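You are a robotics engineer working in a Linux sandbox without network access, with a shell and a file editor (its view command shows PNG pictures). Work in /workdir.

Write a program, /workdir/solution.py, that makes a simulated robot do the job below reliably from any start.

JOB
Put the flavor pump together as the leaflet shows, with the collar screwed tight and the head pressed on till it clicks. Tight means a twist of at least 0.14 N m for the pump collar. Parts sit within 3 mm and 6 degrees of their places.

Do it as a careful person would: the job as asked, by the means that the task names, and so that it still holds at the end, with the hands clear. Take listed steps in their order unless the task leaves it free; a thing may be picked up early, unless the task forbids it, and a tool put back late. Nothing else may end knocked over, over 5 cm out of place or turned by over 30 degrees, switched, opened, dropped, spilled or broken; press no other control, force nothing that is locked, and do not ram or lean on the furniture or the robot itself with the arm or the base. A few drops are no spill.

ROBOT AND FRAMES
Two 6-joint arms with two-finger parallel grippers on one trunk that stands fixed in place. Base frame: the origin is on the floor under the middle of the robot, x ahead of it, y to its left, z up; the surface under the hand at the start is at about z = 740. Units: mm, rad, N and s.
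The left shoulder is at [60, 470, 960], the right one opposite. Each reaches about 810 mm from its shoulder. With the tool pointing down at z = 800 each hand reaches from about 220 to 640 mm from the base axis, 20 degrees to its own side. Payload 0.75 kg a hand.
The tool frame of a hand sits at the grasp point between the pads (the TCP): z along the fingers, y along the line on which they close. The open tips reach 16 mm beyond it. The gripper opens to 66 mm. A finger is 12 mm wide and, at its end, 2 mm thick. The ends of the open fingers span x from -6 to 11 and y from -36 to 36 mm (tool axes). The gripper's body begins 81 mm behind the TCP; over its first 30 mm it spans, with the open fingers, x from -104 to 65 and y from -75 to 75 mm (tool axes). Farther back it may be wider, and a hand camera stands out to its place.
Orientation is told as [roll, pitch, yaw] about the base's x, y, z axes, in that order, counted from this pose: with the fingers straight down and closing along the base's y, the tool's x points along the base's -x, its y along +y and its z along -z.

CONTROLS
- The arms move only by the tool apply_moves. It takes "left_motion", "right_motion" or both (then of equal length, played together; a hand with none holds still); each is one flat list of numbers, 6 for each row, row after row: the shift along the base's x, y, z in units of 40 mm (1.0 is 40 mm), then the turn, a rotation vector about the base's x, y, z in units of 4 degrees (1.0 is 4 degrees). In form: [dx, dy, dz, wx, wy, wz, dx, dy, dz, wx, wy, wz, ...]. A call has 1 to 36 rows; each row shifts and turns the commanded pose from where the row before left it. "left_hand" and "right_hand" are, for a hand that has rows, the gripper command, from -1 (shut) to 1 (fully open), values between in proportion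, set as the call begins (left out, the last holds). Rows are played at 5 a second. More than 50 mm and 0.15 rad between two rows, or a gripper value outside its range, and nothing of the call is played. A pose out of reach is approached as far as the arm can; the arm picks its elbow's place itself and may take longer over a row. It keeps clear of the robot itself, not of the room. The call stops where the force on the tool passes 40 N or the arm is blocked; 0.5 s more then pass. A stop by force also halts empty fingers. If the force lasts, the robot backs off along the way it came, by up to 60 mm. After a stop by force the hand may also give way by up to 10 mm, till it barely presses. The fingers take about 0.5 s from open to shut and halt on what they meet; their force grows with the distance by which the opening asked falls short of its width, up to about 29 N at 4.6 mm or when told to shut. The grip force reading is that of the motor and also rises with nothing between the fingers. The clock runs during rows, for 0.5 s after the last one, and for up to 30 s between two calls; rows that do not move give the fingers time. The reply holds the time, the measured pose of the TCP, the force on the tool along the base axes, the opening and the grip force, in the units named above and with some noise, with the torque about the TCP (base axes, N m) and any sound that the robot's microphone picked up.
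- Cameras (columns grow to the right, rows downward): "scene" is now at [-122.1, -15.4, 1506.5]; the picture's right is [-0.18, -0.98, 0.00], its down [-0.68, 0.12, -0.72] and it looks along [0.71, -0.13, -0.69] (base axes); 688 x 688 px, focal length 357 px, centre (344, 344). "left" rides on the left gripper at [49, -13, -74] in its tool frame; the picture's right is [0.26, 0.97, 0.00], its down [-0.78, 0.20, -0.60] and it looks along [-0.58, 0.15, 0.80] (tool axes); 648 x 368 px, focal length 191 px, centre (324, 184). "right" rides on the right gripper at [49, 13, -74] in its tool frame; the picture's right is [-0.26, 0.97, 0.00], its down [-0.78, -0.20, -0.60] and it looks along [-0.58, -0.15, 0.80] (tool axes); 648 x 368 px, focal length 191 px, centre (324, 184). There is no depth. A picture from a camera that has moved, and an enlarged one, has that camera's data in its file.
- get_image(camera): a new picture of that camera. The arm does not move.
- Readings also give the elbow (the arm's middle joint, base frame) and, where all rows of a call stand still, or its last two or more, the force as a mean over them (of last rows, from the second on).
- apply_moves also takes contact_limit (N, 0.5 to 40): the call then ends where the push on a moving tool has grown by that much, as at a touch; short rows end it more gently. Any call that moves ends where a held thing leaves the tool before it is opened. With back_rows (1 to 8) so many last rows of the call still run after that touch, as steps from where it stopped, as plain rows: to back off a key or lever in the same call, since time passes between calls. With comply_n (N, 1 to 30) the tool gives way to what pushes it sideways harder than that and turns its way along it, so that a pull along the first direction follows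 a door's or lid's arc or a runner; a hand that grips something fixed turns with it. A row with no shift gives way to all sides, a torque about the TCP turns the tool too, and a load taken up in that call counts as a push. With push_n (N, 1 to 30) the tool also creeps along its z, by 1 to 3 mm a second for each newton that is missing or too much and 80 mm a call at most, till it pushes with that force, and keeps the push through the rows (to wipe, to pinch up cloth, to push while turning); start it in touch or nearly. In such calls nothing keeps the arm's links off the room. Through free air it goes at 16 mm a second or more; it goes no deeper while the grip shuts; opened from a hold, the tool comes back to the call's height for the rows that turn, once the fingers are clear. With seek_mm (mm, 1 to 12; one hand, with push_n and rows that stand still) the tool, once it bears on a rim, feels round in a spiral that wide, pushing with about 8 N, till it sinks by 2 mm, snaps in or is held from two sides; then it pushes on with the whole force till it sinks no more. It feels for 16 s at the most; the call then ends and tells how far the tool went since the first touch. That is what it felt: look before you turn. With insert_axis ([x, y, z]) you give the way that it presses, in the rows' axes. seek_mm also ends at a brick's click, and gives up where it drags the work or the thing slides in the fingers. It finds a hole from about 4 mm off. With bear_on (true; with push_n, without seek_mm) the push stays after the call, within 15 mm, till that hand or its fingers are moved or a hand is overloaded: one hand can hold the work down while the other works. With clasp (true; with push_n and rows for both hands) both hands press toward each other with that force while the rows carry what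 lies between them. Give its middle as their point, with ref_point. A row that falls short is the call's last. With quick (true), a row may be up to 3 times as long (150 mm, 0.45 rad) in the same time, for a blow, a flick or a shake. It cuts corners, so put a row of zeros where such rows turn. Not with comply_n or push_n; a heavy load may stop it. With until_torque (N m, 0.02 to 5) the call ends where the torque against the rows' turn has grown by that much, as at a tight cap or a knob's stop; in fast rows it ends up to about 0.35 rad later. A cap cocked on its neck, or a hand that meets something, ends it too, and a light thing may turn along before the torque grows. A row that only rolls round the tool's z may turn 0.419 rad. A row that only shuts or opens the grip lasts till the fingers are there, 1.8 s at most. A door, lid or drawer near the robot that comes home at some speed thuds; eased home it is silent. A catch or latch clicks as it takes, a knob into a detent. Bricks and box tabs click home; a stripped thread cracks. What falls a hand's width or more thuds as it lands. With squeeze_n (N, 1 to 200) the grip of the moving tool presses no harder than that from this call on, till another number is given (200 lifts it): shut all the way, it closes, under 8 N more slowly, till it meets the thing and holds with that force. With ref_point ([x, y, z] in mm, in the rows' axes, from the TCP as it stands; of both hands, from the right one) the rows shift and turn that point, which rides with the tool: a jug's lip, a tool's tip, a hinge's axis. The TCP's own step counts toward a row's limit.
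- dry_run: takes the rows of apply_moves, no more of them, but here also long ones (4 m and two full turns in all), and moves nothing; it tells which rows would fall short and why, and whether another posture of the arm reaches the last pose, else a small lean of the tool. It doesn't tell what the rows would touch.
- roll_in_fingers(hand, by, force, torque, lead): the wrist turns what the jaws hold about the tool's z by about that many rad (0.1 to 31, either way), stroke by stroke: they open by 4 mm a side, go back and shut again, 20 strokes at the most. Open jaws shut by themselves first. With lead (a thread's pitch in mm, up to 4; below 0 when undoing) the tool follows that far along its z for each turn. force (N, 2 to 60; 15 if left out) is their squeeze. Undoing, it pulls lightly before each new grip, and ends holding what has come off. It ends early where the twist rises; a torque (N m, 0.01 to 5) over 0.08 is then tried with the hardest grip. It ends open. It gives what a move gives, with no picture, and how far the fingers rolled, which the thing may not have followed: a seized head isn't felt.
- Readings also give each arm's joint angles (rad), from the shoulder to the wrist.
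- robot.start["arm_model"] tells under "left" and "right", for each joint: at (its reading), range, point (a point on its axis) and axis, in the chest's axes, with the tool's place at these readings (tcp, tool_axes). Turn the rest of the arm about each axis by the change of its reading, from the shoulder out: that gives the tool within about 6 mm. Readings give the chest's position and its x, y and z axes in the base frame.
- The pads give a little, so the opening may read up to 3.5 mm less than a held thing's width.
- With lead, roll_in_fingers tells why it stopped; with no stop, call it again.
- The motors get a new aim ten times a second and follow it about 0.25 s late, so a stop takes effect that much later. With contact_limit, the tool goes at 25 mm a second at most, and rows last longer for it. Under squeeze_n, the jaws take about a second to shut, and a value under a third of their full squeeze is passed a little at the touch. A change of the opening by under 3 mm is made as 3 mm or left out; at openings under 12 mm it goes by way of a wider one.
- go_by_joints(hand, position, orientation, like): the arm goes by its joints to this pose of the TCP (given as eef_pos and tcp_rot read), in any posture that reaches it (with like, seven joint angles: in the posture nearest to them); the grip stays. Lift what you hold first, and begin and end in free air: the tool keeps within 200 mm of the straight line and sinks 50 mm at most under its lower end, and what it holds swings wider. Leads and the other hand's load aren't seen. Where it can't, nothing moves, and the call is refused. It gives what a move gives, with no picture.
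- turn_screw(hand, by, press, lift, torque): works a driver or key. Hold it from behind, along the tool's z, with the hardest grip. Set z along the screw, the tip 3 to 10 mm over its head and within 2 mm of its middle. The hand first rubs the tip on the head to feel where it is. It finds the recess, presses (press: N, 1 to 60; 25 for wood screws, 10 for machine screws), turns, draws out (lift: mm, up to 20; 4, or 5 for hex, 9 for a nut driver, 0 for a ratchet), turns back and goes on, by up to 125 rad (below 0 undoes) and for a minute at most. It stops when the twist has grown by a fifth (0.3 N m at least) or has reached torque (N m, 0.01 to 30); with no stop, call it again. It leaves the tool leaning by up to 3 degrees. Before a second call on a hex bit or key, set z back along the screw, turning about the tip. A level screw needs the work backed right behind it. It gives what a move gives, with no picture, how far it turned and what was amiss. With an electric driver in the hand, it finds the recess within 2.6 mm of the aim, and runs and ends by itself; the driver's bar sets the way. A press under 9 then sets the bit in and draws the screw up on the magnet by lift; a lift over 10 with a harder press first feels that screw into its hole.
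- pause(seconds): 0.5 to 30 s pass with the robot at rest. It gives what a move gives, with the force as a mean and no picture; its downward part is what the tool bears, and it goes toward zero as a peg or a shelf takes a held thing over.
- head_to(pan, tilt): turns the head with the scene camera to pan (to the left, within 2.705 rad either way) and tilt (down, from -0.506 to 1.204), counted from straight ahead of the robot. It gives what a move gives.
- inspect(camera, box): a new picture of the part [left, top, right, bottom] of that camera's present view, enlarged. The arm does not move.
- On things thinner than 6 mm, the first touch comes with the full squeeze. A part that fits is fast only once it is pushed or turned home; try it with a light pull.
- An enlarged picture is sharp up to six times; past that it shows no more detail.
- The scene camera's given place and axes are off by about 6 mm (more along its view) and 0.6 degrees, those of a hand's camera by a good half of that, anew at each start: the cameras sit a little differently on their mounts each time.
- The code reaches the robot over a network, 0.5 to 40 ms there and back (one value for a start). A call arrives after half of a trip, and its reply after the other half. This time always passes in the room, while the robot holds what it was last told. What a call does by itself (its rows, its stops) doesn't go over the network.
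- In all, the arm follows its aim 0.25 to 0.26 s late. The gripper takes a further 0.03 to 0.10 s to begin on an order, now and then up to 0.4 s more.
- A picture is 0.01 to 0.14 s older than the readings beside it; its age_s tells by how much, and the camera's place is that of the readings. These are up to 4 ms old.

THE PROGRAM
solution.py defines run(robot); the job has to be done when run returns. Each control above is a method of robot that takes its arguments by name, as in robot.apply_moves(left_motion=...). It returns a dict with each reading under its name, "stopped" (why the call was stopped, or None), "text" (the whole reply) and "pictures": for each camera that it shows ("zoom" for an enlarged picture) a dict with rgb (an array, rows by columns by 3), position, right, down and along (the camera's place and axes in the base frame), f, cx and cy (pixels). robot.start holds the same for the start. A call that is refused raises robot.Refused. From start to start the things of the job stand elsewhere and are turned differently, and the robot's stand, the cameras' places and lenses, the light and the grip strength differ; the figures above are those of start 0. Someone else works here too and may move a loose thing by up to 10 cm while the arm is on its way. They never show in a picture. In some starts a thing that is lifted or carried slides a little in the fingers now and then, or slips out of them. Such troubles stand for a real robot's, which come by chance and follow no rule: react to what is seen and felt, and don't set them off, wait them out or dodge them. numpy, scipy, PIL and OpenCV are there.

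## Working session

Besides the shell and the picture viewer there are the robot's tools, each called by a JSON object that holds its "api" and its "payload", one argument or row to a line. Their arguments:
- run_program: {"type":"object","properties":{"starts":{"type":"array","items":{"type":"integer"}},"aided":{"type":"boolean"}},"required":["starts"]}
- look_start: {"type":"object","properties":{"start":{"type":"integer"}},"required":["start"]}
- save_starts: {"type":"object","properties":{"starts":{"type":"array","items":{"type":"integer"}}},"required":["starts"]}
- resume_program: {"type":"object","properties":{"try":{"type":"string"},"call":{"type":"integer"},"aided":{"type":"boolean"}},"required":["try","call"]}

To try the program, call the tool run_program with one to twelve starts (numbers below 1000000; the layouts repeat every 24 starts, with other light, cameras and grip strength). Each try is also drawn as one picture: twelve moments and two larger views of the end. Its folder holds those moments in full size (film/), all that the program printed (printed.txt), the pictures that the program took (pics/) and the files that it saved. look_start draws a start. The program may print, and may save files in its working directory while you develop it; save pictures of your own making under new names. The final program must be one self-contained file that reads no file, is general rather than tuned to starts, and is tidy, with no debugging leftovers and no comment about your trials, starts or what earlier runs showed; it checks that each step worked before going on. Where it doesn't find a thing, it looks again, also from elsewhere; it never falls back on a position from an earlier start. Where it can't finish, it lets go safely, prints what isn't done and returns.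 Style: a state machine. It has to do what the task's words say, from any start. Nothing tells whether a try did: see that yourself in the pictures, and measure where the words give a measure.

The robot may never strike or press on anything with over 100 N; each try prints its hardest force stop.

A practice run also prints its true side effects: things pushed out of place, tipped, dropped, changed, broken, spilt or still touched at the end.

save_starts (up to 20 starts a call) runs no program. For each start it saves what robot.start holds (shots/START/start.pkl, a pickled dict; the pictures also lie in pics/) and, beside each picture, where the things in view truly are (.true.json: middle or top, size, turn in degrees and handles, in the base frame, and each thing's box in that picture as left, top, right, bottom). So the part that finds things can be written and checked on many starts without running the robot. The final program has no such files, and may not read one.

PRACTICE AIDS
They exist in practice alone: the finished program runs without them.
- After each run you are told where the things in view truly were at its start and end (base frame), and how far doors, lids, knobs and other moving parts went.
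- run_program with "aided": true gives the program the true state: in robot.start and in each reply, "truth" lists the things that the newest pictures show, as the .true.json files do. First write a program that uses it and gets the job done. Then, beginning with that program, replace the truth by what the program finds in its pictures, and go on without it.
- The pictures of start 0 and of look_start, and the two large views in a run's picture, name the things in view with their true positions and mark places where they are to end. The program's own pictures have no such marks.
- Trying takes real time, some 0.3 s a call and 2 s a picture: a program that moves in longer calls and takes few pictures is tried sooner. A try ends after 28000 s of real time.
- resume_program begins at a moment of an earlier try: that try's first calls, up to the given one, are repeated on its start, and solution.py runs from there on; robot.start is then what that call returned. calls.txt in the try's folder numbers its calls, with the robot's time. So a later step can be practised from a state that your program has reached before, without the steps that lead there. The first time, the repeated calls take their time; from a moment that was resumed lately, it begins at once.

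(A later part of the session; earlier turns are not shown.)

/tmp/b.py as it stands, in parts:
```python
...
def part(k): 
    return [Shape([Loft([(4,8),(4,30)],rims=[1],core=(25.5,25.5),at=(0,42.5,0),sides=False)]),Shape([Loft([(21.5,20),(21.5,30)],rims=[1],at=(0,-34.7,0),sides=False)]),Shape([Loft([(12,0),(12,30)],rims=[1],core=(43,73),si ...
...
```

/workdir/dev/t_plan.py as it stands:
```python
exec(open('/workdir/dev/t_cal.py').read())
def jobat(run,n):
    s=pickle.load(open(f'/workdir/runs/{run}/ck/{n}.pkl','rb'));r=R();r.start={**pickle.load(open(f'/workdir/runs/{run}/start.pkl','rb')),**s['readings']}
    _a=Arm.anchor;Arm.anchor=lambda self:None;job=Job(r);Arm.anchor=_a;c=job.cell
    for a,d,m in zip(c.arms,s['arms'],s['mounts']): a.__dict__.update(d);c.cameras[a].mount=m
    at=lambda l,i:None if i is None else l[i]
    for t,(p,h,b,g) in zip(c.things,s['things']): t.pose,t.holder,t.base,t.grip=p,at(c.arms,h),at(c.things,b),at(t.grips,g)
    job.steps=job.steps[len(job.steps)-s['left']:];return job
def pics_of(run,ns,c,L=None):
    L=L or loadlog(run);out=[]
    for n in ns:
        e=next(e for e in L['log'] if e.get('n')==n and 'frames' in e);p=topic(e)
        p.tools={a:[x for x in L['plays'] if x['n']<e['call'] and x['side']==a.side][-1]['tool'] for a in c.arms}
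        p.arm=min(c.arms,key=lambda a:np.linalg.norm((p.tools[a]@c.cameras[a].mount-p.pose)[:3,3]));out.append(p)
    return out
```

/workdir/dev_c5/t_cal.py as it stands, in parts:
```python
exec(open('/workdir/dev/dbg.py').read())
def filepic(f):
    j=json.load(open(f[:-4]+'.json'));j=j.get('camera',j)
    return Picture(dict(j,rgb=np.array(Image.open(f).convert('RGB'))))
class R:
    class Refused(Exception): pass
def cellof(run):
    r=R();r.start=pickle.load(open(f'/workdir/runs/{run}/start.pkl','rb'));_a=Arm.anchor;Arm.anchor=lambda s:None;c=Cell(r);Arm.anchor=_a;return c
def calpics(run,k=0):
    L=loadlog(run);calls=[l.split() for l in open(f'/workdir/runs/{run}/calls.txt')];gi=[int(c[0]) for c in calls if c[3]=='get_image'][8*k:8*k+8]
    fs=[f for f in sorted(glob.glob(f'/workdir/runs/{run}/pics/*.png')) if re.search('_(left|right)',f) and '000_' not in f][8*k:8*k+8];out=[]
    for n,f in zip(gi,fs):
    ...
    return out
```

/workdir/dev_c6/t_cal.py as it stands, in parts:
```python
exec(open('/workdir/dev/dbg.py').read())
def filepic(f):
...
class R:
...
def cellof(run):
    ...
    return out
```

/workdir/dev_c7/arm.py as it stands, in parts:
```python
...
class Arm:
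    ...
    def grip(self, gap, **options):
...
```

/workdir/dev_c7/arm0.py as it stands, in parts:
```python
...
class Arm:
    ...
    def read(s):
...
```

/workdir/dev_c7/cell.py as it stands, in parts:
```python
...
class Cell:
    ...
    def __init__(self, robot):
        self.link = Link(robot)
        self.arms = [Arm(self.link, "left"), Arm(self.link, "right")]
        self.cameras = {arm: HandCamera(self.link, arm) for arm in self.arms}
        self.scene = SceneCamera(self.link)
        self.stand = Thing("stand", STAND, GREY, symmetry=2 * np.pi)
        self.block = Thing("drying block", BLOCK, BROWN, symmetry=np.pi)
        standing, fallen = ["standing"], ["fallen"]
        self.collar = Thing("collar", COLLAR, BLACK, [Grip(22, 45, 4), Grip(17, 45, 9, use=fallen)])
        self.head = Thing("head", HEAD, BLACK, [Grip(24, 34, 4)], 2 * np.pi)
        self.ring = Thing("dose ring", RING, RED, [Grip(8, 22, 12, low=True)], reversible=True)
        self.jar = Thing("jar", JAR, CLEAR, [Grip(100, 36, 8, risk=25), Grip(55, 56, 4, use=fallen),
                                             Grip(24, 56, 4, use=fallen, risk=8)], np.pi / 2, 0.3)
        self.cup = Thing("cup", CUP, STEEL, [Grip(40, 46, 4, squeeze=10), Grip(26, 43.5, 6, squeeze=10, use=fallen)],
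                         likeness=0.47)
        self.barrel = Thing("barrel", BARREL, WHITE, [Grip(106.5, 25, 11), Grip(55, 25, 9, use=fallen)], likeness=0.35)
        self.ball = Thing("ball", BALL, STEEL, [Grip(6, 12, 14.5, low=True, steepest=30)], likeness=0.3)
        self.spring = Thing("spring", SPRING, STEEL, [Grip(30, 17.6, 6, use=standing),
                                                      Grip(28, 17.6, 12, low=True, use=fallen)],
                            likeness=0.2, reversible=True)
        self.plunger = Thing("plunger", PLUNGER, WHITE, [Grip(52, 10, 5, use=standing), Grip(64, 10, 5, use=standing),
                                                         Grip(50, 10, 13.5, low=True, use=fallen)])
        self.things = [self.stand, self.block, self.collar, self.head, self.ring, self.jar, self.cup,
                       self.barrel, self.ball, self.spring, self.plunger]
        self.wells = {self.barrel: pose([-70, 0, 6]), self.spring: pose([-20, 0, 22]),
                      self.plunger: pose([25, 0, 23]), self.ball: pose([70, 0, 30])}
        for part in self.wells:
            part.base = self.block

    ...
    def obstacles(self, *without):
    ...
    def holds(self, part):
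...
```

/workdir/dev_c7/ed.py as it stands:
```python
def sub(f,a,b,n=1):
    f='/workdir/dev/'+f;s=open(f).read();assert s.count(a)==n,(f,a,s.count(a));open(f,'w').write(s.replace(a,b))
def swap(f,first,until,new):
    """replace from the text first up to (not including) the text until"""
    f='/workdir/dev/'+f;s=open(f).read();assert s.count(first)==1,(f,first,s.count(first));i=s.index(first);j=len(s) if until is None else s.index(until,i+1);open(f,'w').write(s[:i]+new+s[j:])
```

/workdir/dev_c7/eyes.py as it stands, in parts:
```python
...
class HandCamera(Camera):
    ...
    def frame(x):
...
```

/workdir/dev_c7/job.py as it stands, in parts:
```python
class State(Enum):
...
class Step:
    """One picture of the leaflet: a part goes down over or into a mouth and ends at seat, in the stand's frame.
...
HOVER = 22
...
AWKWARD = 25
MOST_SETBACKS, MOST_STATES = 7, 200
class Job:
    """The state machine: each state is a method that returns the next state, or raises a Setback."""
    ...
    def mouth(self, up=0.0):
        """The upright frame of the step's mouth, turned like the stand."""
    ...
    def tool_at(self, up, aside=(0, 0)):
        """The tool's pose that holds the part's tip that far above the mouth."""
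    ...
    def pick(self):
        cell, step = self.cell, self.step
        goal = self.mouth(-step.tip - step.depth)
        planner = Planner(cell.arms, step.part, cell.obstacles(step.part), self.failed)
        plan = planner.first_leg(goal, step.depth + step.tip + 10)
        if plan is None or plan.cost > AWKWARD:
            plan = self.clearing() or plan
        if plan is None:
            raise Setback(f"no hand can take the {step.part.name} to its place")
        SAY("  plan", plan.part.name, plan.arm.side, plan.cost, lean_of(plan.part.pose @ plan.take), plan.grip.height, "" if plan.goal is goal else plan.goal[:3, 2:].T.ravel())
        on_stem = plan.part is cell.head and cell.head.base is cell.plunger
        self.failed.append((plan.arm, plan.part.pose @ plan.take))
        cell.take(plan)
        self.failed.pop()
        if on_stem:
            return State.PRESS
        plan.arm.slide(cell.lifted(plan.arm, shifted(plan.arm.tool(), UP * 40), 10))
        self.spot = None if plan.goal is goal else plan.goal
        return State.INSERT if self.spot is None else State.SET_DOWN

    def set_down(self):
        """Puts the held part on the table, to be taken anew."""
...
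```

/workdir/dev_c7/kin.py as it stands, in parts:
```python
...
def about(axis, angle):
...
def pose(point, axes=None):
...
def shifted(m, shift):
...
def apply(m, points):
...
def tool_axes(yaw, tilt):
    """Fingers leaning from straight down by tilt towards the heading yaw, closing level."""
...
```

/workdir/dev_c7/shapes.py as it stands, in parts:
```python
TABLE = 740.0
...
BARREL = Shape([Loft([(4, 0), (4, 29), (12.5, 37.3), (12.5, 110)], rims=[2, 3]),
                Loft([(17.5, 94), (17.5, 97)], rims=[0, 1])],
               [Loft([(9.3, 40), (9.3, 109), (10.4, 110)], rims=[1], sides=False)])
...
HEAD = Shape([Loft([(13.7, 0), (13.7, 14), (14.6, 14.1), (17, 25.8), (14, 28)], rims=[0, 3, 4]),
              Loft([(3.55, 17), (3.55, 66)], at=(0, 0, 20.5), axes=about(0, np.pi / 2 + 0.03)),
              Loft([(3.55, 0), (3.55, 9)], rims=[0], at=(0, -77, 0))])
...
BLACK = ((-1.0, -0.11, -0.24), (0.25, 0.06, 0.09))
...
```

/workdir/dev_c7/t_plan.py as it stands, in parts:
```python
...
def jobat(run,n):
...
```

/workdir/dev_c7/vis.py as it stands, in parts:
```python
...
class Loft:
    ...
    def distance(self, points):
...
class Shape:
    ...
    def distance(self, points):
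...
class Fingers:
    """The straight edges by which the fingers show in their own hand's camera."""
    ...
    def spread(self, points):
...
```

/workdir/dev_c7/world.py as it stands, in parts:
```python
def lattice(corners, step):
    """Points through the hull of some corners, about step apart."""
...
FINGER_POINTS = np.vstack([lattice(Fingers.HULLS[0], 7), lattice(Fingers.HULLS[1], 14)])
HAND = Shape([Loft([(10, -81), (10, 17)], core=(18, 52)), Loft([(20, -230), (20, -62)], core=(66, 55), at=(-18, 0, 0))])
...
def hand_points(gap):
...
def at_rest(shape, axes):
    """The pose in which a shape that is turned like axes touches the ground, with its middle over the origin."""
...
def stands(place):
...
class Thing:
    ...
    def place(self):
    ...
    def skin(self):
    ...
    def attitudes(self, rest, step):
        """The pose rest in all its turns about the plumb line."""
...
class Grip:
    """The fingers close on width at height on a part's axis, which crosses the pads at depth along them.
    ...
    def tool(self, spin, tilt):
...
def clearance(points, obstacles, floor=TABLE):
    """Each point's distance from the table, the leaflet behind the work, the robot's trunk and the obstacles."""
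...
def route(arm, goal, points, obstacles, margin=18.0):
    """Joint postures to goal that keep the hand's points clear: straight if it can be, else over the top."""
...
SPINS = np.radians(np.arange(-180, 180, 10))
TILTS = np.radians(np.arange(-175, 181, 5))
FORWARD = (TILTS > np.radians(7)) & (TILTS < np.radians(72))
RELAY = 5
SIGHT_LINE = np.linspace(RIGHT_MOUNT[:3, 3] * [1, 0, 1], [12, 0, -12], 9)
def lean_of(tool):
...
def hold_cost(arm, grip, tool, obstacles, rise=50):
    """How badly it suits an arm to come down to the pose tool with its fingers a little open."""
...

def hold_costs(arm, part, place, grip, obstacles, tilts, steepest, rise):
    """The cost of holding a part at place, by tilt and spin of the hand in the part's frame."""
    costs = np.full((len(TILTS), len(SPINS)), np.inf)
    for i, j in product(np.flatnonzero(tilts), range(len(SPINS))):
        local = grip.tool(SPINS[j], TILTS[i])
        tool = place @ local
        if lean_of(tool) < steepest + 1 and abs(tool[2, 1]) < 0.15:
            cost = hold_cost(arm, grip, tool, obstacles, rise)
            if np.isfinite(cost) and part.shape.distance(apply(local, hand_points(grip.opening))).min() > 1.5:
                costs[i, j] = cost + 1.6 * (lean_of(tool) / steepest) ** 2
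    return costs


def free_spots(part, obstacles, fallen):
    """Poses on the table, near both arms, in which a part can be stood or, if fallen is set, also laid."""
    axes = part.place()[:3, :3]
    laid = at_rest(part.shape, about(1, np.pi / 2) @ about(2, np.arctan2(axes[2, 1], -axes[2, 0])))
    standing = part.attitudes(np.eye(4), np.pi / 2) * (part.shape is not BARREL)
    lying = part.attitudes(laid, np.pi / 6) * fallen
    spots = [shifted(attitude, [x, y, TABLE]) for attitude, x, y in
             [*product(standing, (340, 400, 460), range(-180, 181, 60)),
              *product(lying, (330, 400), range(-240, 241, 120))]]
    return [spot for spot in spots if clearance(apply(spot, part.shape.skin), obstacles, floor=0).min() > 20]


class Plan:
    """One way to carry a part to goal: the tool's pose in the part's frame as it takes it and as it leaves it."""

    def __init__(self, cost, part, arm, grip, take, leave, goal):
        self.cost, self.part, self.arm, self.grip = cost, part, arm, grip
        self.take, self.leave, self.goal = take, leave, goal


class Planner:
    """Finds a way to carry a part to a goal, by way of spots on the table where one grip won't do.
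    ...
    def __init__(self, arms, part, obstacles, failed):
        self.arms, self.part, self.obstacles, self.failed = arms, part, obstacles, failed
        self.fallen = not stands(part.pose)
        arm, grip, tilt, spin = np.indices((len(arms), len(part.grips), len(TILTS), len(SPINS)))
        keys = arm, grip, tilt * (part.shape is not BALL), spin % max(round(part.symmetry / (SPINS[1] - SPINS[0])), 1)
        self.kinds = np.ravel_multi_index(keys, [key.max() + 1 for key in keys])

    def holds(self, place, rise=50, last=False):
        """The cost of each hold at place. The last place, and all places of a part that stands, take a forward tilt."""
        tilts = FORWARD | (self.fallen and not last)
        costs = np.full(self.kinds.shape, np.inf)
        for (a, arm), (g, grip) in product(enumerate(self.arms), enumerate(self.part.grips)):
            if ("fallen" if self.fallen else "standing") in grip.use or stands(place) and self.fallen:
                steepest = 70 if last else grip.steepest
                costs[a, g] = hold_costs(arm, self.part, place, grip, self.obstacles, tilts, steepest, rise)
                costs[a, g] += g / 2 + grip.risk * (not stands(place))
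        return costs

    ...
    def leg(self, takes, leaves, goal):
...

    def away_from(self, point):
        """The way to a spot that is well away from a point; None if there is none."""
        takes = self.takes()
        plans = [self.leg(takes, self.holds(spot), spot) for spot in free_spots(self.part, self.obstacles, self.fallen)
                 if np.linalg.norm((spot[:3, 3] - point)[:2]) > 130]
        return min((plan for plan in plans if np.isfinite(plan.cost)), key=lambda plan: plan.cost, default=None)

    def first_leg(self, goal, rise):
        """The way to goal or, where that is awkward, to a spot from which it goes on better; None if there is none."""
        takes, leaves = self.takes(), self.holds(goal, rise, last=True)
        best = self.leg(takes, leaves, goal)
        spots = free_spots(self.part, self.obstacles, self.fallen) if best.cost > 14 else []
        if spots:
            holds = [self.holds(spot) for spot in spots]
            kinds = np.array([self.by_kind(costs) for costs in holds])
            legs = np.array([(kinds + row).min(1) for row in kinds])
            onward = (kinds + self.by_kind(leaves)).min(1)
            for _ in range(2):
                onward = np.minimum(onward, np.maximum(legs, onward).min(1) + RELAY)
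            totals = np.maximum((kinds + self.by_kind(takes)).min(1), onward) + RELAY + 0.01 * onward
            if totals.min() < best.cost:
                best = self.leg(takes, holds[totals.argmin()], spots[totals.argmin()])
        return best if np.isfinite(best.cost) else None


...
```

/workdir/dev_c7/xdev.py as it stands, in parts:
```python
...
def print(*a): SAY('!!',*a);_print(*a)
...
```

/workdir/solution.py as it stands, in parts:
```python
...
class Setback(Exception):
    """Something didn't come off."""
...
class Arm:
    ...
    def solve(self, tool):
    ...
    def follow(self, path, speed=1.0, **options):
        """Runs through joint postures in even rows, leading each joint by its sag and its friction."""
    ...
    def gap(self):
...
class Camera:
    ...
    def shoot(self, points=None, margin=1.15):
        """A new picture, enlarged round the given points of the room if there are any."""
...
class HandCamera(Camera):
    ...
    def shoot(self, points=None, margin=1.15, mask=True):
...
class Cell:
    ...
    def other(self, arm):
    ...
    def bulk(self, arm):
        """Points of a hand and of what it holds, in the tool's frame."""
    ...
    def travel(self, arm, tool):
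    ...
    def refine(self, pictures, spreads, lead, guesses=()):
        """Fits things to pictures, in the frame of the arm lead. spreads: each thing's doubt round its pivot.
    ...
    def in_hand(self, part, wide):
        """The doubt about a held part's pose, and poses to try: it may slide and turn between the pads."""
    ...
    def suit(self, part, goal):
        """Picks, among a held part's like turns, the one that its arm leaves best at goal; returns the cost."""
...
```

```bash
cd /workdir/dev; python3 - <<'E'
exec(open('ed.py').read())
sub('world.py','''FORWARD = (TILTS > np.radians(7)) & (TILTS < np.radians(72))
''','''HOLD_AXES = np.array([[tool_axes(spin, tilt) for spin in SPINS] for tilt in TILTS])
FORWARD = (TILTS > np.radians(7)) & (TILTS < np.radians(72))
TIPS_UPRIGHT, TIPS_ON_SIDE = np.radians([-26, 26]), np.radians([-102, 102])
''')
swap('world.py','def hold_costs(arm','class Plan:','''def hold_costs(arm, part, place, grip, obstacles, tilts, steepest, rise):
    """The cost of holding a part at place, by tilt and spin of the hand in the part's frame."""
    costs, ups = np.full((len(TILTS), len(SPINS)), np.inf), place[2, :3] @ HOLD_AXES
    leans = np.degrees(np.arccos(np.clip(-ups[..., 2], -1, 1)))
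    for i, j in np.argwhere(tilts[:, None] & (leans < steepest + 1) & (np.abs(ups[..., 1]) < 0.15)):
        local = grip.tool(SPINS[j], TILTS[i])
        cost = hold_cost(arm, grip, place @ local, obstacles, rise)
        if np.isfinite(cost) and part.shape.distance(apply(local, hand_points(grip.opening))).min() > 1.5:
            costs[i, j] = cost + 1.6 * (leans[i, j] / steepest) ** 2
    return costs


def spots_for(part, attitudes, obstacles):
    """Free poses on the table, near both arms, for a part in any of the attitudes and its turns about the plumb."""
    spots = []
    for rest in (at_rest(part.shape, axes) for axes in attitudes):
        step, xs, pitch = (np.pi / 2, (340, 400, 460), 60) if stands(rest) else (np.pi / 6, (330, 400), 120)
        ys = range(-120 - pitch, 121 + pitch, pitch)
        spots += [shifted(turned, [x, y, TABLE]) for turned, x, y in product(part.attitudes(rest, step), xs, ys)]
    return [spot for spot in spots if clearance(apply(spot, part.shape.skin), obstacles, floor=0).min() > 20]


def free_spots(part, obstacles, fallen):
    """Poses in which a part can be stood or, if fallen is set, also laid."""
    axes = part.place()[:3, :3]
    laid = about(1, np.pi / 2) @ about(2, np.arctan2(axes[2, 1], -axes[2, 0]))
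    return spots_for(part, [np.eye(3)] * (part.shape is not BARREL) + [laid] * fallen, obstacles)


''')
sub('world.py','''        self.fallen = not stands(part.pose)
''','''        self.fallen = not stands(part.pose)
        self.use = "fallen" if self.fallen else "standing"
''')
sub('world.py','''            if ("fallen" if self.fallen else "standing") in grip.use or stands(place) and self.fallen:
''','''            if self.use in grip.use or stands(place) and self.fallen:
''')
swap('world.py','    def away_from(self, point):','    def first_leg(','''    def best_of(self, spots):
        """The way to the spot that suits best; None if there is none."""
        takes = self.takes()
        plans = [self.leg(takes, self.holds(spot), spot) for spot in spots if np.isfinite(takes).any()]
        return min((plan for plan in plans if np.isfinite(plan.cost)), key=lambda plan: plan.cost, default=None)

    def away_from(self, point):
        spots = free_spots(self.part, self.obstacles, self.fallen)
        return self.best_of([spot for spot in spots if np.linalg.norm((spot[:3, 3] - point)[:2]) > 130])

    def righting(self):
        """The way to let a fallen part go so tilted that it tips upright or, from upside down, onto its side.

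        Where the hands can't do that, the way to a spot where they have more room for it.
        """
        part, self.use = self.part, "tipping"
        tipped = [about(1, lean) for lean in (TIPS_UPRIGHT if part.pose[2, 2] > -0.6 else TIPS_ON_SIDE)]
        return (self.best_of(spots_for(part, tipped, self.obstacles))
                or self.best_of(spots_for(part, [part.pose[:3, :3]], self.obstacles)))

''')
sub('world.py','''self.fallen) if best.cost > 14 else []
''','''self.fallen) if best.cost > 14 > takes.min() - 30 else []
''')
sub('cell.py','''HEAD, BLACK, [Grip(24, 34, 4)], 2 * np.pi)''','''HEAD, BLACK, [Grip(24, 34, 4), Grip(4.5, 27.4, 10, use=["tipping"])], 2 * np.pi)''')
E
grep -n "lean_of" *.py | grep -v "^x\|^t_"
cat > /workdir/dev/t_right.py <<'E'
exec(open('/workdir/dev/t_plan.py').read())
job=jobat('036_start178',1150);c=job.cell;h=c.head;side=h.pose.copy()
print(side, np.degrees(np.arcsin(side[2,:3])))
rng=np.random.default_rng(int(sys.argv[1]))
for k in range(int(sys.argv[2])):
    kind=k%3
    axes=[side[:3,:3],np.diag([-1,1,1])@side[:3,:3]@np.diag([-1,1,1]),about(1,np.pi)][kind]
    while 1:
        yaw=rng.uniform(-np.pi,np.pi);xy=rng.uniform([270,-420],[640,200])
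        h.pose=shifted(at_rest(HEAD,about(2,yaw)@axes),[*xy,TABLE])
        if clearance(h.skin(),c.obstacles(h),floor=0).min()>1: break
    t=time.time();p=Planner(c.arms,h,c.obstacles(h),[]).righting()
    L=lambda T:round(lean_of(T)*np.sign(-T[2,0]))
    print(kind,xy.round(),'axis',round(np.degrees(np.arctan2(h.pose[1,2],h.pose[0,2]))),'spout',round(np.degrees(np.arctan2(-h.pose[1,1],-h.pose[0,1]))),'room %.0f'%clearance(h.skin(),c.obstacles(h),floor=0).min(),
      None if p is None else ('%.1f'%p.cost,p.arm.side,'take',L(h.pose@p.take),'leave',L(p.goal@p.leave),'tilt',round(np.degrees(np.arccos(p.goal[2,2]))),p.goal[:2,3].round()),'%.0fs'%(time.time()-t),flush=True)
E
(timeout 500 python3 t_right.py 1 15 > /tmp/r1.txt 2>&1 &); timeout 500 python3 t_right.py 2 15 > /tmp/r2.txt 2>&1; sleep 10; cat /tmp/r1.txt; tail -n +5 /tmp/r2.txt
```

```text
job.py:123:        SAY("  plan", plan.part.name, plan.arm.side, plan.cost, lean_of(plan.part.pose @ plan.take), plan.grip.height, "" if plan.goal is goal else plan.goal[:3, 2:].T.ravel())
world.py:173:def lean_of(tool):
world.py:179:    cost = strain(arm, arm.solve(tool)) if lean_of(tool) < 80 else np.inf
[[   0.18    0.71    0.68  391.65]
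 [  -0.      0.69   -0.73 -195.07]
 [  -0.98    0.13    0.13  756.45]
 [   0.      0.      0.      1.  ]] [-79.56   7.44   7.29]
0 [ 385. -158.] axis 115 spout 25 room 39 ('8.7', 'right', 'take', -4, 'leave', -4, 'tilt', 83, array([ 296., -233.])) 49s
1 [ 562. -232.] axis 166 spout -105 room 22 ('11.5', 'right', 'take', 23, 'leave', 23, 'tilt', 83, array([335., -85.])) 54s
2 [ 320. -170.] axis -17 spout -107 room 40 ('3.1', 'right', 'take', -50, 'leave', 28, 'tilt', 102, array([302.,  21.])) 12s
0 [450. 188.] axis -126 spout 145 room 40 ('9.3', 'left', 'take', -4, 'leave', -4, 'tilt', 83, array([337., 274.])) 56s
1 [329. 181.] axis 147 spout -124 room 40 ('8.6', 'left', 'take', -3, 'leave', -3, 'tilt', 83, array([430., 259.])) 55s
2 [313. -33.] axis 6 spout -84 room 40 ('3.2', 'right', 'take', 30, 'leave', -48, 'tilt', 102, array([ 298., -226.])) 12s
0 [497. 149.] axis 53 spout -36 room 40 ('9.0', 'left', 'take', -4, 'leave', -4, 'tilt', 83, array([338., 274.])) 53s
1 [ 466. -135.] axis 61 spout 150 room 15 ('9.8', 'right', 'take', 8, 'leave', 8, 'tilt', 83, array([ 351., -148.])) 55s
2 [507. 109.] axis -158 spout 112 room 40 ('7.9', 'left', 'take', -35, 'leave', 43, 'tilt', 102, array([334., -85.])) 12s
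0 [366. 101.] axis -14 spout -103 room 40 ('8.6', 'left', 'take', -4, 'leave', -4, 'tilt', 83, array([342., 273.])) 57s
0 [380.  85.] axis -133 spout 138 room 30 ('10.0', 'left', 'take', -4, 'leave', -4, 'tilt', 83, array([341., 273.])) 49s
1 [ 290. -250.] axis 115 spout -156 room 40 ('8.7', 'right', 'take', -4, 'leave', -4, 'tilt', 83, array([ 400., -275.])) 54s
2 [ 478. -327.] axis 57 spout -33 room 40 ('4.3', 'right', 'take', -35, 'leave', 43, 'tilt', 102, array([316.,  32.])) 11s
0 [ 518. -158.] axis -71 spout -160 room 32 ('15.5', 'right', 'take', -11, 'leave', -11, 'tilt', 83, array([ 296., -230.])) 55s
1 [628.   4.] axis -85 spout 4 room 23 None 0s
2 [ 339. -206.] axis -39 spout -129 room 40 ('2.9', 'right', 'take', -50, 'leave', 28, 'tilt', 102, array([302.,  21.])) 12s
0 [600.  61.] axis -43 spout -132 room 22 ('14.0', 'left', 'take', 37, 'leave', 37, 'tilt', 83, array([434., 127.])) 54s
1 [ 612. -128.] axis 162 spout -109 room 30 None 0s
2 [ 310. -355.] axis 70 spout -20 room 40 ('2.8', 'right', 'take', -50, 'leave', 28, 'tilt', 102, array([302.,  21.])) 11s
0 [597.   1.] axis -154 spout 117 room 26 None 0s
1 [ 508. -168.] axis -7 spout 82 room 21 ('8.9', 'right', 'take', -4, 'leave', -4, 'tilt', 83, array([ 399., -275.])) 53s
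2 [490. 115.] axis 6 spout -84 room 40 ('3.0', 'left', 'take', 30, 'leave', -48, 'tilt', 102, array([344., 272.])) 11s
0 [ 463. -286.] axis -105 spout 166 room 40 ('8.7', 'right', 'take', -3, 'leave', -3, 'tilt', 83, array([ 363., -252.])) 58s
1 [284.  15.] axis 83 spout 172 room 40 ('9.9', 'right', 'take', 8, 'leave', 8, 'tilt', 83, array([ 347., -151.])) 56s
2 [602.  98.] axis -16 spout -106 room 40 ('3.7', 'left', 'take', 35, 'leave', -43, 'tilt', 102, array([344., 272.])) 11s
```

```bash
cd /workdir/dev; cat > /tmp/t2.py <<'E'
exec(open('/workdir/dev/t_plan.py').read())
job=jobat('036_start178',1150);c=job.cell;h=c.head
fine=np.vstack([lattice(Fingers.HULLS[0],2)])
for H,D in ((4.5,10),(4.5,13),(3,13),(3,10)):
  g=Grip(H,27.4,D,use=['tipping']);print('height',H,'depth',D)
  for tau in (-80,-75,-70,-65,60,65,70,75,80):
    row=[]
    for spin in (0,10,20,30,-10,-20,-30):
        loc=g.tool(np.radians(spin),np.radians(tau))
        row.append(min(HEAD.solids[1].distance(apply(loc,np.vstack(Fingers(gp).spread(fine)))).min() for gp in (26,34,41)))
    loc=g.tool(0,np.radians(tau));rooms=[]
    for tilt in (20,26,32):
        P=at_rest(HEAD,about(1,np.radians(tilt)*np.sign(tau)));T=P@loc;pts=apply(T,hand_points(41));n=2*len(FINGER_POINTS)
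        rooms.append((round(lean_of(T)),round(pts[:n,2].min(),1),round(pts[n:,2].min(),1)))
    print('  ',tau,np.round(row,1),'coarse %.1f'%HEAD.distance(apply(loc,hand_points(g.opening))).min(),[tuple(map(float,r)) for r in rooms])
E
python3 /tmp/t2.py
```

```text
height 4.5 depth 10
   -80 [ 6.1  7.5  8.6  9.6  4.1  1.5 -1.8] coarse 6.3 [(60.0, 1.6, -25.5), (54.0, 2.4, -8.3), (48.0, 3.1, 9.0)]
   -75 [ 5.5  7.1  8.5  9.8  3.  -0.1 -3.5] coarse 5.5 [(55.0, 1.3, -12.1), (49.0, 2.2, 5.3), (43.0, 3.0, 22.6)]
   -70 [ 4.8  6.7  8.3  9.7  1.9 -1.6 -2.8] coarse 4.8 [(50.0, 1.1, 1.5), (44.0, 2.0, 18.9), (38.0, 2.9, 36.2)]
   -65 [ 4.   6.2  7.9  9.6  0.7 -3.  -3. ] coarse 4.2 [(45.0, 1.0, 15.1), (39.0, 2.0, 32.5), (33.0, 2.9, 49.5)]
   60 [-0.2 -3.2 -2.8 -2.4  2.3  4.6  6.9] coarse 0.6 [(40.0, 1.5, 21.5), (34.0, 2.4, 32.6), (28.0, 3.2, 43.4)]
   65 [ 0.8 -1.8 -3.2 -3.2  3.1  5.3  7.4] coarse 1.0 [(45.0, 1.7, 13.0), (39.0, 2.5, 24.3), (33.0, 3.3, 35.3)]
   70 [ 1.7 -0.9 -3.3 -2.7  3.8  5.8  7.7] coarse 1.7 [(50.0, 2.0, 4.5), (44.0, 2.7, 15.8), (38.0, 3.5, 26.9)]
   75 [ 2.5  0.3 -2.1 -3.3  4.4  6.1  7.9] coarse 2.5 [(55.0, 2.3, -4.0), (49.0, 3.0, 7.3), (43.0, 3.7, 18.5)]
   80 [ 3.2  1.2 -0.9 -3.2  4.9  6.4  8. ] coarse 3.4 [(60.0, 2.7, -12.4), (54.0, 3.3, -1.2), (48.0, 3.9, 10.0)]
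height 4.5 depth 13
   -80 [ 6.7  8.1  9.2 10.3  4.7  2.3 -0.7] coarse 6.9 [(60.0, 3.1, -24.0), (54.0, 4.1, -6.6), (48.0, 5.1, 11.0)]
   -75 [ 6.1  7.8  9.1 10.4  3.8  0.8 -2.5] coarse 6.7 [(55.0, 3.1, -10.4), (49.0, 4.2, 7.3), (43.0, 5.2, 24.8)]
   -70 [ 5.5  7.3  9.  10.4  2.7 -0.7 -3.3] coarse 5.9 [(50.0, 3.1, 3.4), (44.0, 4.2, 21.1), (38.0, 5.3, 38.6)]
   -65 [ 4.7  6.8  8.6 10.3  1.6 -2.2 -3.2] coarse 4.9 [(45.0, 3.1, 17.2), (39.0, 4.3, 34.8), (33.0, 5.4, 52.1)]
   60 [ 0.8 -2.1 -3.  -3.4  3.3  5.6  7.9] coarse 0.8 [(40.0, 3.8, 23.8), (34.0, 4.9, 35.1), (28.0, 5.9, 46.1)]
   65 [ 1.8 -1.  -3.4 -3.3  4.1  6.2  8.3] coarse 2.0 [(45.0, 3.8, 15.1), (39.0, 4.8, 26.6), (33.0, 5.8, 37.8)]
   70 [ 2.7  0.3 -2.7 -3.3  4.8  6.7  8.7] coarse 3.1 [(50.0, 3.9, 6.4), (44.0, 4.9, 17.9), (38.0, 5.8, 29.3)]
   75 [ 3.5  1.3 -1.4 -3.1  5.4  7.1  9. ] coarse 4.1 [(55.0, 4.0, -2.3), (49.0, 5.0, 9.2), (43.0, 5.9, 20.7)]
   80 [ 4.3  2.3  0.1 -3.2  5.9  7.4  8.9] coarse 4.7 [(60.0, 4.2, -10.9), (54.0, 5.1, 0.5), (48.0, 5.9, 12.0)]
height 3 depth 13
   -80 [ 8.1  9.5 10.6 11.7  6.1  3.6  0.5] coarse 7.5 [(60.0, 1.7, -25.5), (54.0, 2.8, -7.9), (48.0, 3.9, 9.7)]
   -75 [ 7.5  9.1 10.5 11.7  5.   2.1 -1.5] coarse 7.5 [(55.0, 1.7, -11.8), (49.0, 2.8, 5.9), (43.0, 3.9, 23.6)]
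   -70 [ 6.8  8.6 10.2 11.7  4.   0.5 -3. ] coarse 6.9 [(50.0, 1.6, 2.0), (44.0, 2.9, 19.7), (38.0, 4.0, 37.3)]
   -65 [ 5.9  8.   9.7 11.5  2.7 -0.9 -3. ] coarse 5.9 [(45.0, 1.7, 15.8), (39.0, 2.9, 33.5), (33.0, 4.2, 50.8)]
   60 [ 1.8 -1.2 -3.1 -3.   4.3  6.6  8.8] coarse 1.8 [(40.0, 2.4, 22.4), (34.0, 3.5, 33.8), (28.0, 4.6, 44.8)]
   65 [ 2.9  0.2 -3.2 -3.   5.2  7.3  9.4] coarse 2.9 [(45.0, 2.4, 13.7), (39.0, 3.5, 25.2), (33.0, 4.6, 36.5)]
   70 [ 3.9  1.3 -1.8 -3.2  5.9  7.9  9.8] coarse 4.0 [(50.0, 2.5, 5.0), (44.0, 3.5, 16.6), (38.0, 4.6, 28.0)]
   75 [ 4.8  2.5 -0.2 -3.   6.6  8.4 10.1] coarse 5.1 [(55.0, 2.6, -3.7), (49.0, 3.6, 7.9), (43.0, 4.6, 19.4)]
   80 [ 5.6  3.6  1.3 -2.   7.2  8.7 10.2] coarse 6.1 [(60.0, 2.7, -12.3), (54.0, 3.7, -0.8), (48.0, 4.7, 10.7)]
height 3 depth 10
   -80 [ 7.4  8.8 10.  11.   5.4  2.8 -0.4] coarse 7.5 [(60.0, 0.2, -27.0), (54.0, 1.0, -9.7), (48.0, 1.9, 7.7)]
   -75 [ 6.8  8.5  9.8 11.1  4.3  1.2 -2.5] coarse 6.8 [(55.0, -0.1, -13.5), (49.0, 0.8, 3.9), (43.0, 1.7, 21.4)]
   -70 [ 6.   8.   9.5 11.   3.1 -0.5 -3.5] coarse 6.1 [(50.0, -0.3, 0.1), (44.0, 0.7, 17.6), (38.0, 1.7, 34.9)]
   -65 [ 5.2  7.4  9.2 10.8  1.8 -2.1 -3. ] coarse 5.5 [(45.0, -0.4, 13.7), (39.0, 0.6, 31.2), (33.0, 1.7, 48.3)]
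   60 [ 0.7 -2.1 -2.4 -3.1  3.2  5.6  7.8] coarse 2.0 [(40.0, 0.1, 20.1), (34.0, 1.0, 31.3), (28.0, 2.0, 42.1)]
   65 [ 1.9 -1.  -2.8 -3.3  4.2  6.3  8.4] coarse 2.4 [(45.0, 0.3, 11.6), (39.0, 1.2, 22.9), (33.0, 2.1, 34.0)]
   70 [ 2.8  0.3 -2.8 -3.2  5.   6.9  8.8] coarse 3.0 [(50.0, 0.5, 3.1), (44.0, 1.4, 14.4), (38.0, 2.2, 25.7)]
   75 [ 3.7  1.4 -1.2 -3.   5.6  7.4  9.1] coarse 3.7 [(55.0, 0.9, -5.4), (49.0, 1.6, 5.9), (43.0, 2.4, 17.2)]
   80 [ 4.6  2.6  0.3 -2.9  6.2  7.7  9.2] coarse 4.6 [(60.0, 1.2, -13.8), (54.0, 2.0, -2.6), (48.0, 2.6, 8.7)]
```

```bash
cd /workdir/dev; python3 - <<'E'
exec(open('ed.py').read())
sub('cell.py','Grip(4.5, 27.4, 10, use','Grip(5, 27.4, 12.5, use')
sub('world.py','np.radians([-26, 26])','np.radians([-25, 25])')
E
(timeout 500 python3 t_right.py 1 21 > /tmp/r1.txt 2>&1 &); timeout 500 python3 t_right.py 2 21 > /tmp/r2.txt 2>&1; sleep 20; tail -n +5 /tmp/r1.txt | grep -v '^2'; tail -n +5 /tmp/r2.txt | grep -v '^2'; grep -h '^2' /tmp/r1.txt /tmp/r2.txt | grep -c None
```

```text
0 [ 385. -158.] axis 115 spout 25 room 39 ('12.0', 'right', 'take', -33, 'leave', 26, 'tilt', 25, array([309.,  25.])) 52s
1 [ 562. -232.] axis 166 spout -105 room 22 ('11.8', 'right', 'take', 29, 'leave', -30, 'tilt', 25, array([ 305., -219.])) 49s
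0 [450. 188.] axis -126 spout 145 room 40 ('11.8', 'left', 'take', -15, 'leave', 45, 'tilt', 25, array([341., -89.])) 51s
1 [329. 181.] axis 147 spout -124 room 40 ('12.2', 'left', 'take', 15, 'leave', -45, 'tilt', 25, array([336., 272.])) 50s
0 [497. 149.] axis 53 spout -36 room 40 ('12.5', 'left', 'take', -33, 'leave', 26, 'tilt', 25, array([324.,  32.])) 52s
1 [ 466. -135.] axis 61 spout 150 room 15 ('5.3', 'right', 'take', 8, 'leave', 8, 'tilt', 83, array([ 351., -148.])) 60s
0 [366. 101.] axis -14 spout -103 room 40 ('11.8', 'left', 'take', -15, 'leave', 45, 'tilt', 25, array([341., -89.])) 50s
1 [459.  47.] axis -130 spout -41 room 7 ('14.4', 'left', 'take', -18, 'leave', 41, 'tilt', 25, array([309., -25.])) 52s
0 [380.  85.] axis -133 spout 138 room 30 ('12.0', 'left', 'take', -15, 'leave', 45, 'tilt', 25, array([341., -89.])) 52s
1 [ 290. -250.] axis 115 spout -156 room 40 ('11.8', 'right', 'take', -15, 'leave', 45, 'tilt', 25, array([341.,  89.])) 49s
0 [ 518. -158.] axis -71 spout -160 room 32 ('13.4', 'right', 'take', 33, 'leave', -25, 'tilt', 25, array([ 351., -265.])) 51s
1 [628.   4.] axis -85 spout 4 room 23 None 0s
0 [600.  61.] axis -43 spout -132 room 22 ('10.2', 'left', 'take', 37, 'leave', 37, 'tilt', 83, array([434., 127.])) 60s
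1 [ 612. -128.] axis 162 spout -109 room 30 None 0s
0 [597.   1.] axis -154 spout 117 room 26 None 0s
1 [ 508. -168.] axis -7 spout 82 room 21 ('14.2', 'right', 'take', -13, 'leave', 45, 'tilt', 25, array([ 431., -229.])) 50s
0 [ 463. -286.] axis -105 spout 166 room 40 ('11.8', 'right', 'take', 15, 'leave', -45, 'tilt', 25, array([ 336., -272.])) 47s
1 [284.  15.] axis 83 spout 172 room 40 ('11.7', 'left', 'take', 19, 'leave', -40, 'tilt', 25, array([336., 272.])) 50s
0 [630. -53.] axis -88 spout -177 room 25 None 0s
1 [ 421. -298.] axis -37 spout 52 room 40 ('11.9', 'right', 'take', -15, 'leave', 45, 'tilt', 25, array([341.,  89.])) 51s
1
```

```bash
cd /workdir/dev; python3 - <<'E'
exec(open('ed.py').read())
sub('world.py','if best.cost > 14 > takes.min() - 30 else []','if best.cost > 14 else []')
sub('job.py','''        if plan is None or plan.cost > AWKWARD:
''','''        if plan is None and planner.fallen:
            plan = planner.righting()
        if plan is None or plan.cost > AWKWARD:
''')
E
cat > xdrop3.py <<'E'
SERIES=['head']*4;RNG=[None];MOST_SETBACKS=3
_init=Job.__init__
def _only(self,robot):
    _init(self,robot);c=self.cell;by={s.part.name:s for s in self.steps};self.steps=[]
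    for n in SERIES+SERIES[-1:]:
        s=by[n];h=s.spot[2]+{'stand':0,'jar':8,'barrel':19.5,'plunger':109}[s.target.name]
        self.steps.append(Step(n,s.part,s.seat,c.stand,h,s.depth,s.enough,s.tip,s.sight))
Job.__init__=_only
def _dropping(self):
    c,step=self.cell,self.step;part=step.part;arm=part.holder
    if RNG[0] is None: RNG[0]=np.random.default_rng(int(abs(c.link.robot.start['left_eef_pos'][0]+c.scene.pose[0,3])*100))
    if not np.isfinite(c.suit(part,self.mouth(-step.tip-step.depth))): return State.SET_DOWN
    if getattr(part,'dropped',0):
        c.travel(arm,self.tool_at(step.tip+HOVER+20));doubt,guesses=c.in_hand(part,True);p=c.shoot(arm,part.skin(),1.5);c.refine([p],{part:doubt},arm,guesses)
        u=TRUTH.get(NAMES[part.name],{});print('recovered',part.name,u.get('tilt'),self.setbacks);part.dropped=0
        if len(self.steps)==1 or self.steps[1].part is not part:
            self.steps.pop(0);self.setbacks=0;self.failed=[];self.set_down();return State.SURVEY if self.steps else State.END
        c.travel(arm,pose([420,np.sign(arm.kin.shoulder[1])*200,830],arm.tool()[:3,:3]))
    path=route(arm,arm.solve(self.tool_at(step.tip+HOVER)),c.bulk(arm),c.obstacles()+[(HAND,c.other(arm).tool())]);f=RNG[0].uniform(0,.7);k=int(f*len(path))
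    if k: arm.follow(path[:k])
    SAY('  drop',part.name,f,apply(part.place(),part.shape.middle),part.skin()[:,2].min()-TABLE)
    arm.follow(path[k:k+8],**{arm.side+'_hand':float(min(arm.gap()+12,66)/33-1)});arm.grip(0);part.dropped=1
    self.setbacks=-1;self.failed=[]
    if len(self.steps)>1 and self.steps[1].part is part: self.steps.pop(0)
    raise Setback('dropped '+part.name)
Job.insert=_dropping
_giveup=Job.give_up
def _skipping(self):
    part=self.step.part;_giveup(self);print('FAILED',part.name)
    self.steps=[s for s in self.steps if s.part is not part];self.setbacks=0;self.failed=[]
    if part.pose is None: self.cell.things.remove(part)
    return State.SURVEY if self.steps else State.END
Job.give_up=_skipping
def print(*a):
    SAY('!!',*a)
    if a[0] in('recovered','FAILED'): _print(*a)
E
python3 build.py xdev xdrop3; python3 -c "import ast;ast.parse(open('/workdir/solution.py').read())"
```

```text
(no output)
```

{"api": "run_program", "payload": {
  "starts": [216,217,219,221,223,225],
  "aided": true
}}

```text
start 216: the program ran to its end; ended at 1490 s after 533 calls; force stops 0; side effects: none; picture: runs/039_start216/film.png
truly, at the start (base frame, mm): pump stand middle [537.0, 1.0, 755.0], turned -89.0 degrees; square pump jar middle [621.0, 121.0, 792.0], turned -82.0 degrees; pump barrel middle [565.0, -218.0, 801.0], turned -62.0 degrees; return spring middle [589.0, -262.0, 781.0], turned -62.0 degrees; pump plunger middle [610.0, -302.0, 800.0], turned -62.0 degrees; dose ring middle [406.0, -75.0, 747.0], turned -78.0 degrees; dosing cup middle [458.0, 155.0, 766.0], turned -104.0 degrees; pump collar middle [538.0, 179.0, 757.0], turned -117.0 degrees; pump head middle [383.0, -293.0, 754.0], turned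 -10.0 degrees; drying block middle [598.0, -280.0, 757.0], turned -62.0 degrees; hub cap middle [468.0, 445.0, 748.0], turned -90.0 degrees
truly, at the end (base frame, mm): pump stand middle [537.0, 1.0, 755.0], turned -89.0 degrees; square pump jar middle [621.0, 121.0, 792.0], turned -82.0 degrees; pump barrel middle [565.0, -218.0, 801.0], turned -62.0 degrees; return spring middle [589.0, -262.0, 781.0], turned -62.0 degrees; pump plunger middle [610.0, -302.0, 800.0], turned -62.0 degrees; dose ring middle [382.0, -42.0, 747.0], turned -153.0 degrees; dosing cup middle [458.0, 155.0, 766.0], turned -104.0 degrees; pump collar middle [538.0, 179.0, 757.0], turned -117.0 degrees; pump head middle [404.0, 122.0, 754.0], turned 3.0 degrees; drying block middle [598.0, -280.0, 757.0], turned -62.0 degrees; churn bridge middle [628.0, 515.0, 746.0], turned -93.0 degrees
recovered head 1 0
recovered head 4 0
recovered head 0 0
recovered head 4 0

start 217: the program ran to its end; ended at 1606 s after 612 calls; force stops 0; side effects: none; picture: runs/039_start217/film.png
truly, at the start (base frame, mm): pump stand middle [500.0, -46.0, 755.0], turned -112.0 degrees; square pump jar middle [580.0, 109.0, 792.0], turned -79.0 degrees; pump barrel middle [572.0, -201.0, 801.0], turned -59.0 degrees; return spring middle [598.0, -244.0, 781.0], turned -59.0 degrees; pump plunger middle [621.0, -282.0, 800.0], turned -59.0 degrees; dose ring middle [347.0, -132.0, 747.0], turned -117.0 degrees; dosing cup middle [490.0, 105.0, 766.0], turned -90.0 degrees; pump collar middle [547.0, 199.0, 757.0], turned -126.0 degrees; pump head middle [419.0, -275.0, 754.0], turned 6.0 degrees; drying block middle [608.0, -261.0, 757.0], turned -59.0 degrees
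truly, at the end (base frame, mm): pump stand middle [500.0, -46.0, 755.0], turned -112.0 degrees; square pump jar middle [580.0, 109.0, 792.0], turned -79.0 degrees; pump barrel middle [572.0, -201.0, 801.0], turned -59.0 degrees; return spring middle [598.0, -244.0, 781.0], turned -59.0 degrees; pump plunger middle [621.0, -282.0, 800.0], turned -59.0 degrees; dose ring middle [347.0, -132.0, 747.0], turned -117.0 degrees; dosing cup middle [490.0, 105.0, 766.0], turned -90.0 degrees; pump collar middle [547.0, 199.0, 757.0], turned -126.0 degrees; pump head middle [343.0, -3.0, 754.0], turned 179.0 degrees; drying block middle [608.0, -261.0, 757.0], turned -59.0 degrees; flavor pump leaflet middle [801.0, -59.0, 873.0], turned -91.0 degrees
recovered head 0 0
recovered head 1 0
recovered head 0 1
recovered head 28 0

start 219: the program ran to its end; ended at 1669 s after 659 calls; force stops 0; side effects: none; picture: runs/039_start219/film.png
truly, at the start (base frame, mm): pump stand middle [530.0, -44.0, 755.0], turned -124.0 degrees; square pump jar middle [638.0, 116.0, 792.0], turned -91.0 degrees; pump barrel middle [617.0, -198.0, 801.0], turned -103.0 degrees; return spring middle [606.0, -247.0, 781.0], turned -103.0 degrees; pump plunger middle [596.0, -291.0, 800.0], turned -103.0 degrees; dose ring middle [493.0, -231.0, 747.0], turned -59.0 degrees; dosing cup middle [469.0, 156.0, 766.0], turned -65.0 degrees; pump collar middle [562.0, 195.0, 757.0], turned -80.0 degrees; pump head middle [365.0, -222.0, 754.0], turned -17.0 degrees; drying block middle [601.0, -266.0, 757.0], turned -103.0 degrees; hub cap middle [468.0, 445.0, 748.0], turned -90.0 degrees
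truly, at the end (base frame, mm): pump stand middle [530.0, -44.0, 755.0], turned -124.0 degrees; square pump jar middle [638.0, 116.0, 792.0], turned -91.0 degrees; pump barrel middle [617.0, -198.0, 801.0], turned -103.0 degrees; return spring middle [606.0, -247.0, 781.0], turned -103.0 degrees; pump plunger middle [596.0, -291.0, 800.0], turned -103.0 degrees; dose ring middle [493.0, -231.0, 747.0], turned -59.0 degrees; dosing cup middle [469.0, 156.0, 766.0], turned -65.0 degrees; pump collar middle [562.0, 195.0, 757.0], turned -80.0 degrees; pump head middle [343.0, -117.0, 754.0], turned 0.0 degrees; hub cap middle [468.0, 445.0, 748.0], turned -90.0 degrees; drying block middle [601.0, -266.0, 757.0], turned -103.0 degrees; wing nut middle [463.0, 515.0, 750.0], turned -20.0 degrees; crank grip middle [543.0, 460.0, 760.0], turned -90.0 degrees; wing nut middle [463.0, 590.0, 750.0], turned -70.0 degrees; churn crank middle [545.0, 562.0, 754.0], turned -85.0 degrees; churn bridge middle [628.0, 515.0, 746.0], turned -93.0 degrees
recovered head 0 0
recovered head 1 0
recovered head 1 0
recovered head 1 0

start 221: the program ran to its end; ended at 2712 s after 996 calls; force stops 0; side effects: none; picture: runs/039_start221/film.png
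truly, at the start (base frame, mm): pump stand middle [523.0, -63.0, 755.0], turned -65.0 degrees; square pump jar middle [561.0, 103.0, 792.0], turned -85.0 degrees; pump barrel middle [601.0, -198.0, 801.0], turned -106.0 degrees; return spring middle [587.0, -246.0, 781.0], turned -106.0 degrees; pump plunger middle [574.0, -289.0, 800.0], turned -106.0 degrees; dose ring middle [463.0, -180.0, 747.0], turned -127.0 degrees; dosing cup middle [476.0, 189.0, 766.0], turned -64.0 degrees; pump collar middle [508.0, 266.0, 757.0], turned -116.0 degrees; pump head middle [455.0, -277.0, 754.0], turned -33.0 degrees; drying block middle [581.0, -265.0, 757.0], turned -106.0 degrees
truly, at the end (base frame, mm): pump stand middle [523.0, -63.0, 755.0], turned -65.0 degrees; square pump jar middle [561.0, 103.0, 792.0], turned -85.0 degrees; pump barrel middle [601.0, -198.0, 801.0], turned -106.0 degrees; return spring middle [587.0, -246.0, 781.0], turned -106.0 degrees; pump plunger middle [574.0, -289.0, 800.0], turned -106.0 degrees; dose ring middle [455.0, -170.0, 747.0], turned -149.0 degrees; dosing cup middle [476.0, 189.0, 766.0], turned -64.0 degrees; pump collar middle [508.0, 266.0, 757.0], turned -116.0 degrees; pump head middle [334.0, -1.0, 751.0], turned 166.0 degrees; drying block middle [581.0, -265.0, 757.0], turned -106.0 degrees
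recovered head 0 0
recovered head 1 0
recovered head 0 1
recovered head 0 2

start 223: the program ran to its end; ended at 1894 s after 683 calls; force stops 0; side effects: none; picture: runs/039_start223/film.png
truly, at the start (base frame, mm): pump stand middle [496.0, -33.0, 755.0], turned -96.0 degrees; square pump jar middle [563.0, 93.0, 792.0], turned -94.0 degrees; pump barrel middle [566.0, -229.0, 801.0], turned -71.0 degrees; return spring middle [582.0, -276.0, 781.0], turned -71.0 degrees; pump plunger middle [597.0, -319.0, 800.0], turned -71.0 degrees; dose ring middle [458.0, -163.0, 747.0], turned -130.0 degrees; dosing cup middle [386.0, 80.0, 766.0], turned -83.0 degrees; pump collar middle [474.0, 91.0, 757.0], turned -90.0 degrees; pump head middle [365.0, -308.0, 754.0], turned -22.0 degrees; drying block middle [589.0, -295.0, 757.0], turned -71.0 degrees
truly, at the end (base frame, mm): pump stand middle [496.0, -33.0, 755.0], turned -96.0 degrees; square pump jar middle [563.0, 93.0, 792.0], turned -94.0 degrees; pump barrel middle [566.0, -229.0, 801.0], turned -71.0 degrees; dosing cup middle [386.0, 80.0, 766.0], turned -83.0 degrees; pump collar middle [473.0, 89.0, 757.0], turned -90.0 degrees; pump head middle [332.0, -119.0, 754.0], turned -2.0 degrees; hub cap middle [468.0, 445.0, 748.0], turned -90.0 degrees; wing nut middle [463.0, 515.0, 750.0], turned -20.0 degrees; drying block middle [589.0, -295.0, 757.0], turned -71.0 degrees; crank grip middle [543.0, 460.0, 760.0], turned -90.0 degrees; wing nut middle [463.0, 590.0, 750.0], turned -70.0 degrees; churn crank middle [545.0, 562.0, 754.0], turned -85.0 degrees; churn bridge middle [628.0, 515.0, 746.0], turned -93.0 degrees; flavor pump leaflet middle [766.0, -22.0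, 873.0], turned -89.0 degrees
recovered head 1 0
recovered head 0 0
recovered head 2 0
recovered head 1 0

start 225: the program ran to its end; ended at 334 s after 99 calls; force stops 0; side effects: none; picture: runs/039_start225/film.png
truly, at the start (base frame, mm): pump stand middle [569.0, -59.0, 755.0], turned -82.0 degrees; square pump jar middle [477.0, 62.0, 792.0], turned -99.0 degrees; pump barrel middle [563.0, -200.0, 801.0], turned -81.0 degrees; return spring middle [570.0, -249.0, 781.0], turned -81.0 degrees; pump plunger middle [577.0, -294.0, 800.0], turned -81.0 degrees; dose ring middle [468.0, -156.0, 747.0], turned -127.0 degrees; dosing cup middle [381.0, 34.0, 766.0], turned -68.0 degrees; pump collar middle [573.0, 93.0, 757.0], turned -125.0 degrees; pump head middle [491.0, -357.0, 754.0], turned 5.0 degrees; drying block middle [573.0, -269.0, 757.0], turned -81.0 degrees; hub cap middle [468.0, 445.0, 748.0], turned -90.0 degrees
truly, at the end (base frame, mm): pump stand middle [569.0, -59.0, 755.0], turned -82.0 degrees; square pump jar middle [477.0, 62.0, 792.0], turned -99.0 degrees; pump barrel middle [563.0, -200.0, 801.0], turned -82.0 degrees; return spring middle [570.0, -249.0, 781.0], turned -81.0 degrees; pump plunger middle [577.0, -294.0, 800.0], turned -81.0 degrees; dose ring middle [468.0, -156.0, 747.0], turned -127.0 degrees; dosing cup middle [381.0, 34.0, 766.0], turned -68.0 degrees; pump collar middle [573.0, 93.0, 757.0], turned -125.0 degrees; pump head middle [692.0, -139.0, 751.0], turned -138.0 degrees; hub cap middle [468.0, 445.0, 748.0], turned -90.0 degrees; wing nut middle [463.0, 515.0, 750.0], turned -20.0 degrees; crank grip middle [543.0, 460.0, 760.0], turned -90.0 degrees; wing nut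 middle [463.0, 590.0, 750.0], turned -70.0 degrees; drying block middle [573.0, -269.0, 757.0], turned -81.0 degrees; churn crank middle [545.0, 562.0, 754.0], turned -85.0 degrees; churn bridge middle [628.0, 515.0, 746.0], turned -93.0 degrees
FAILED head
```

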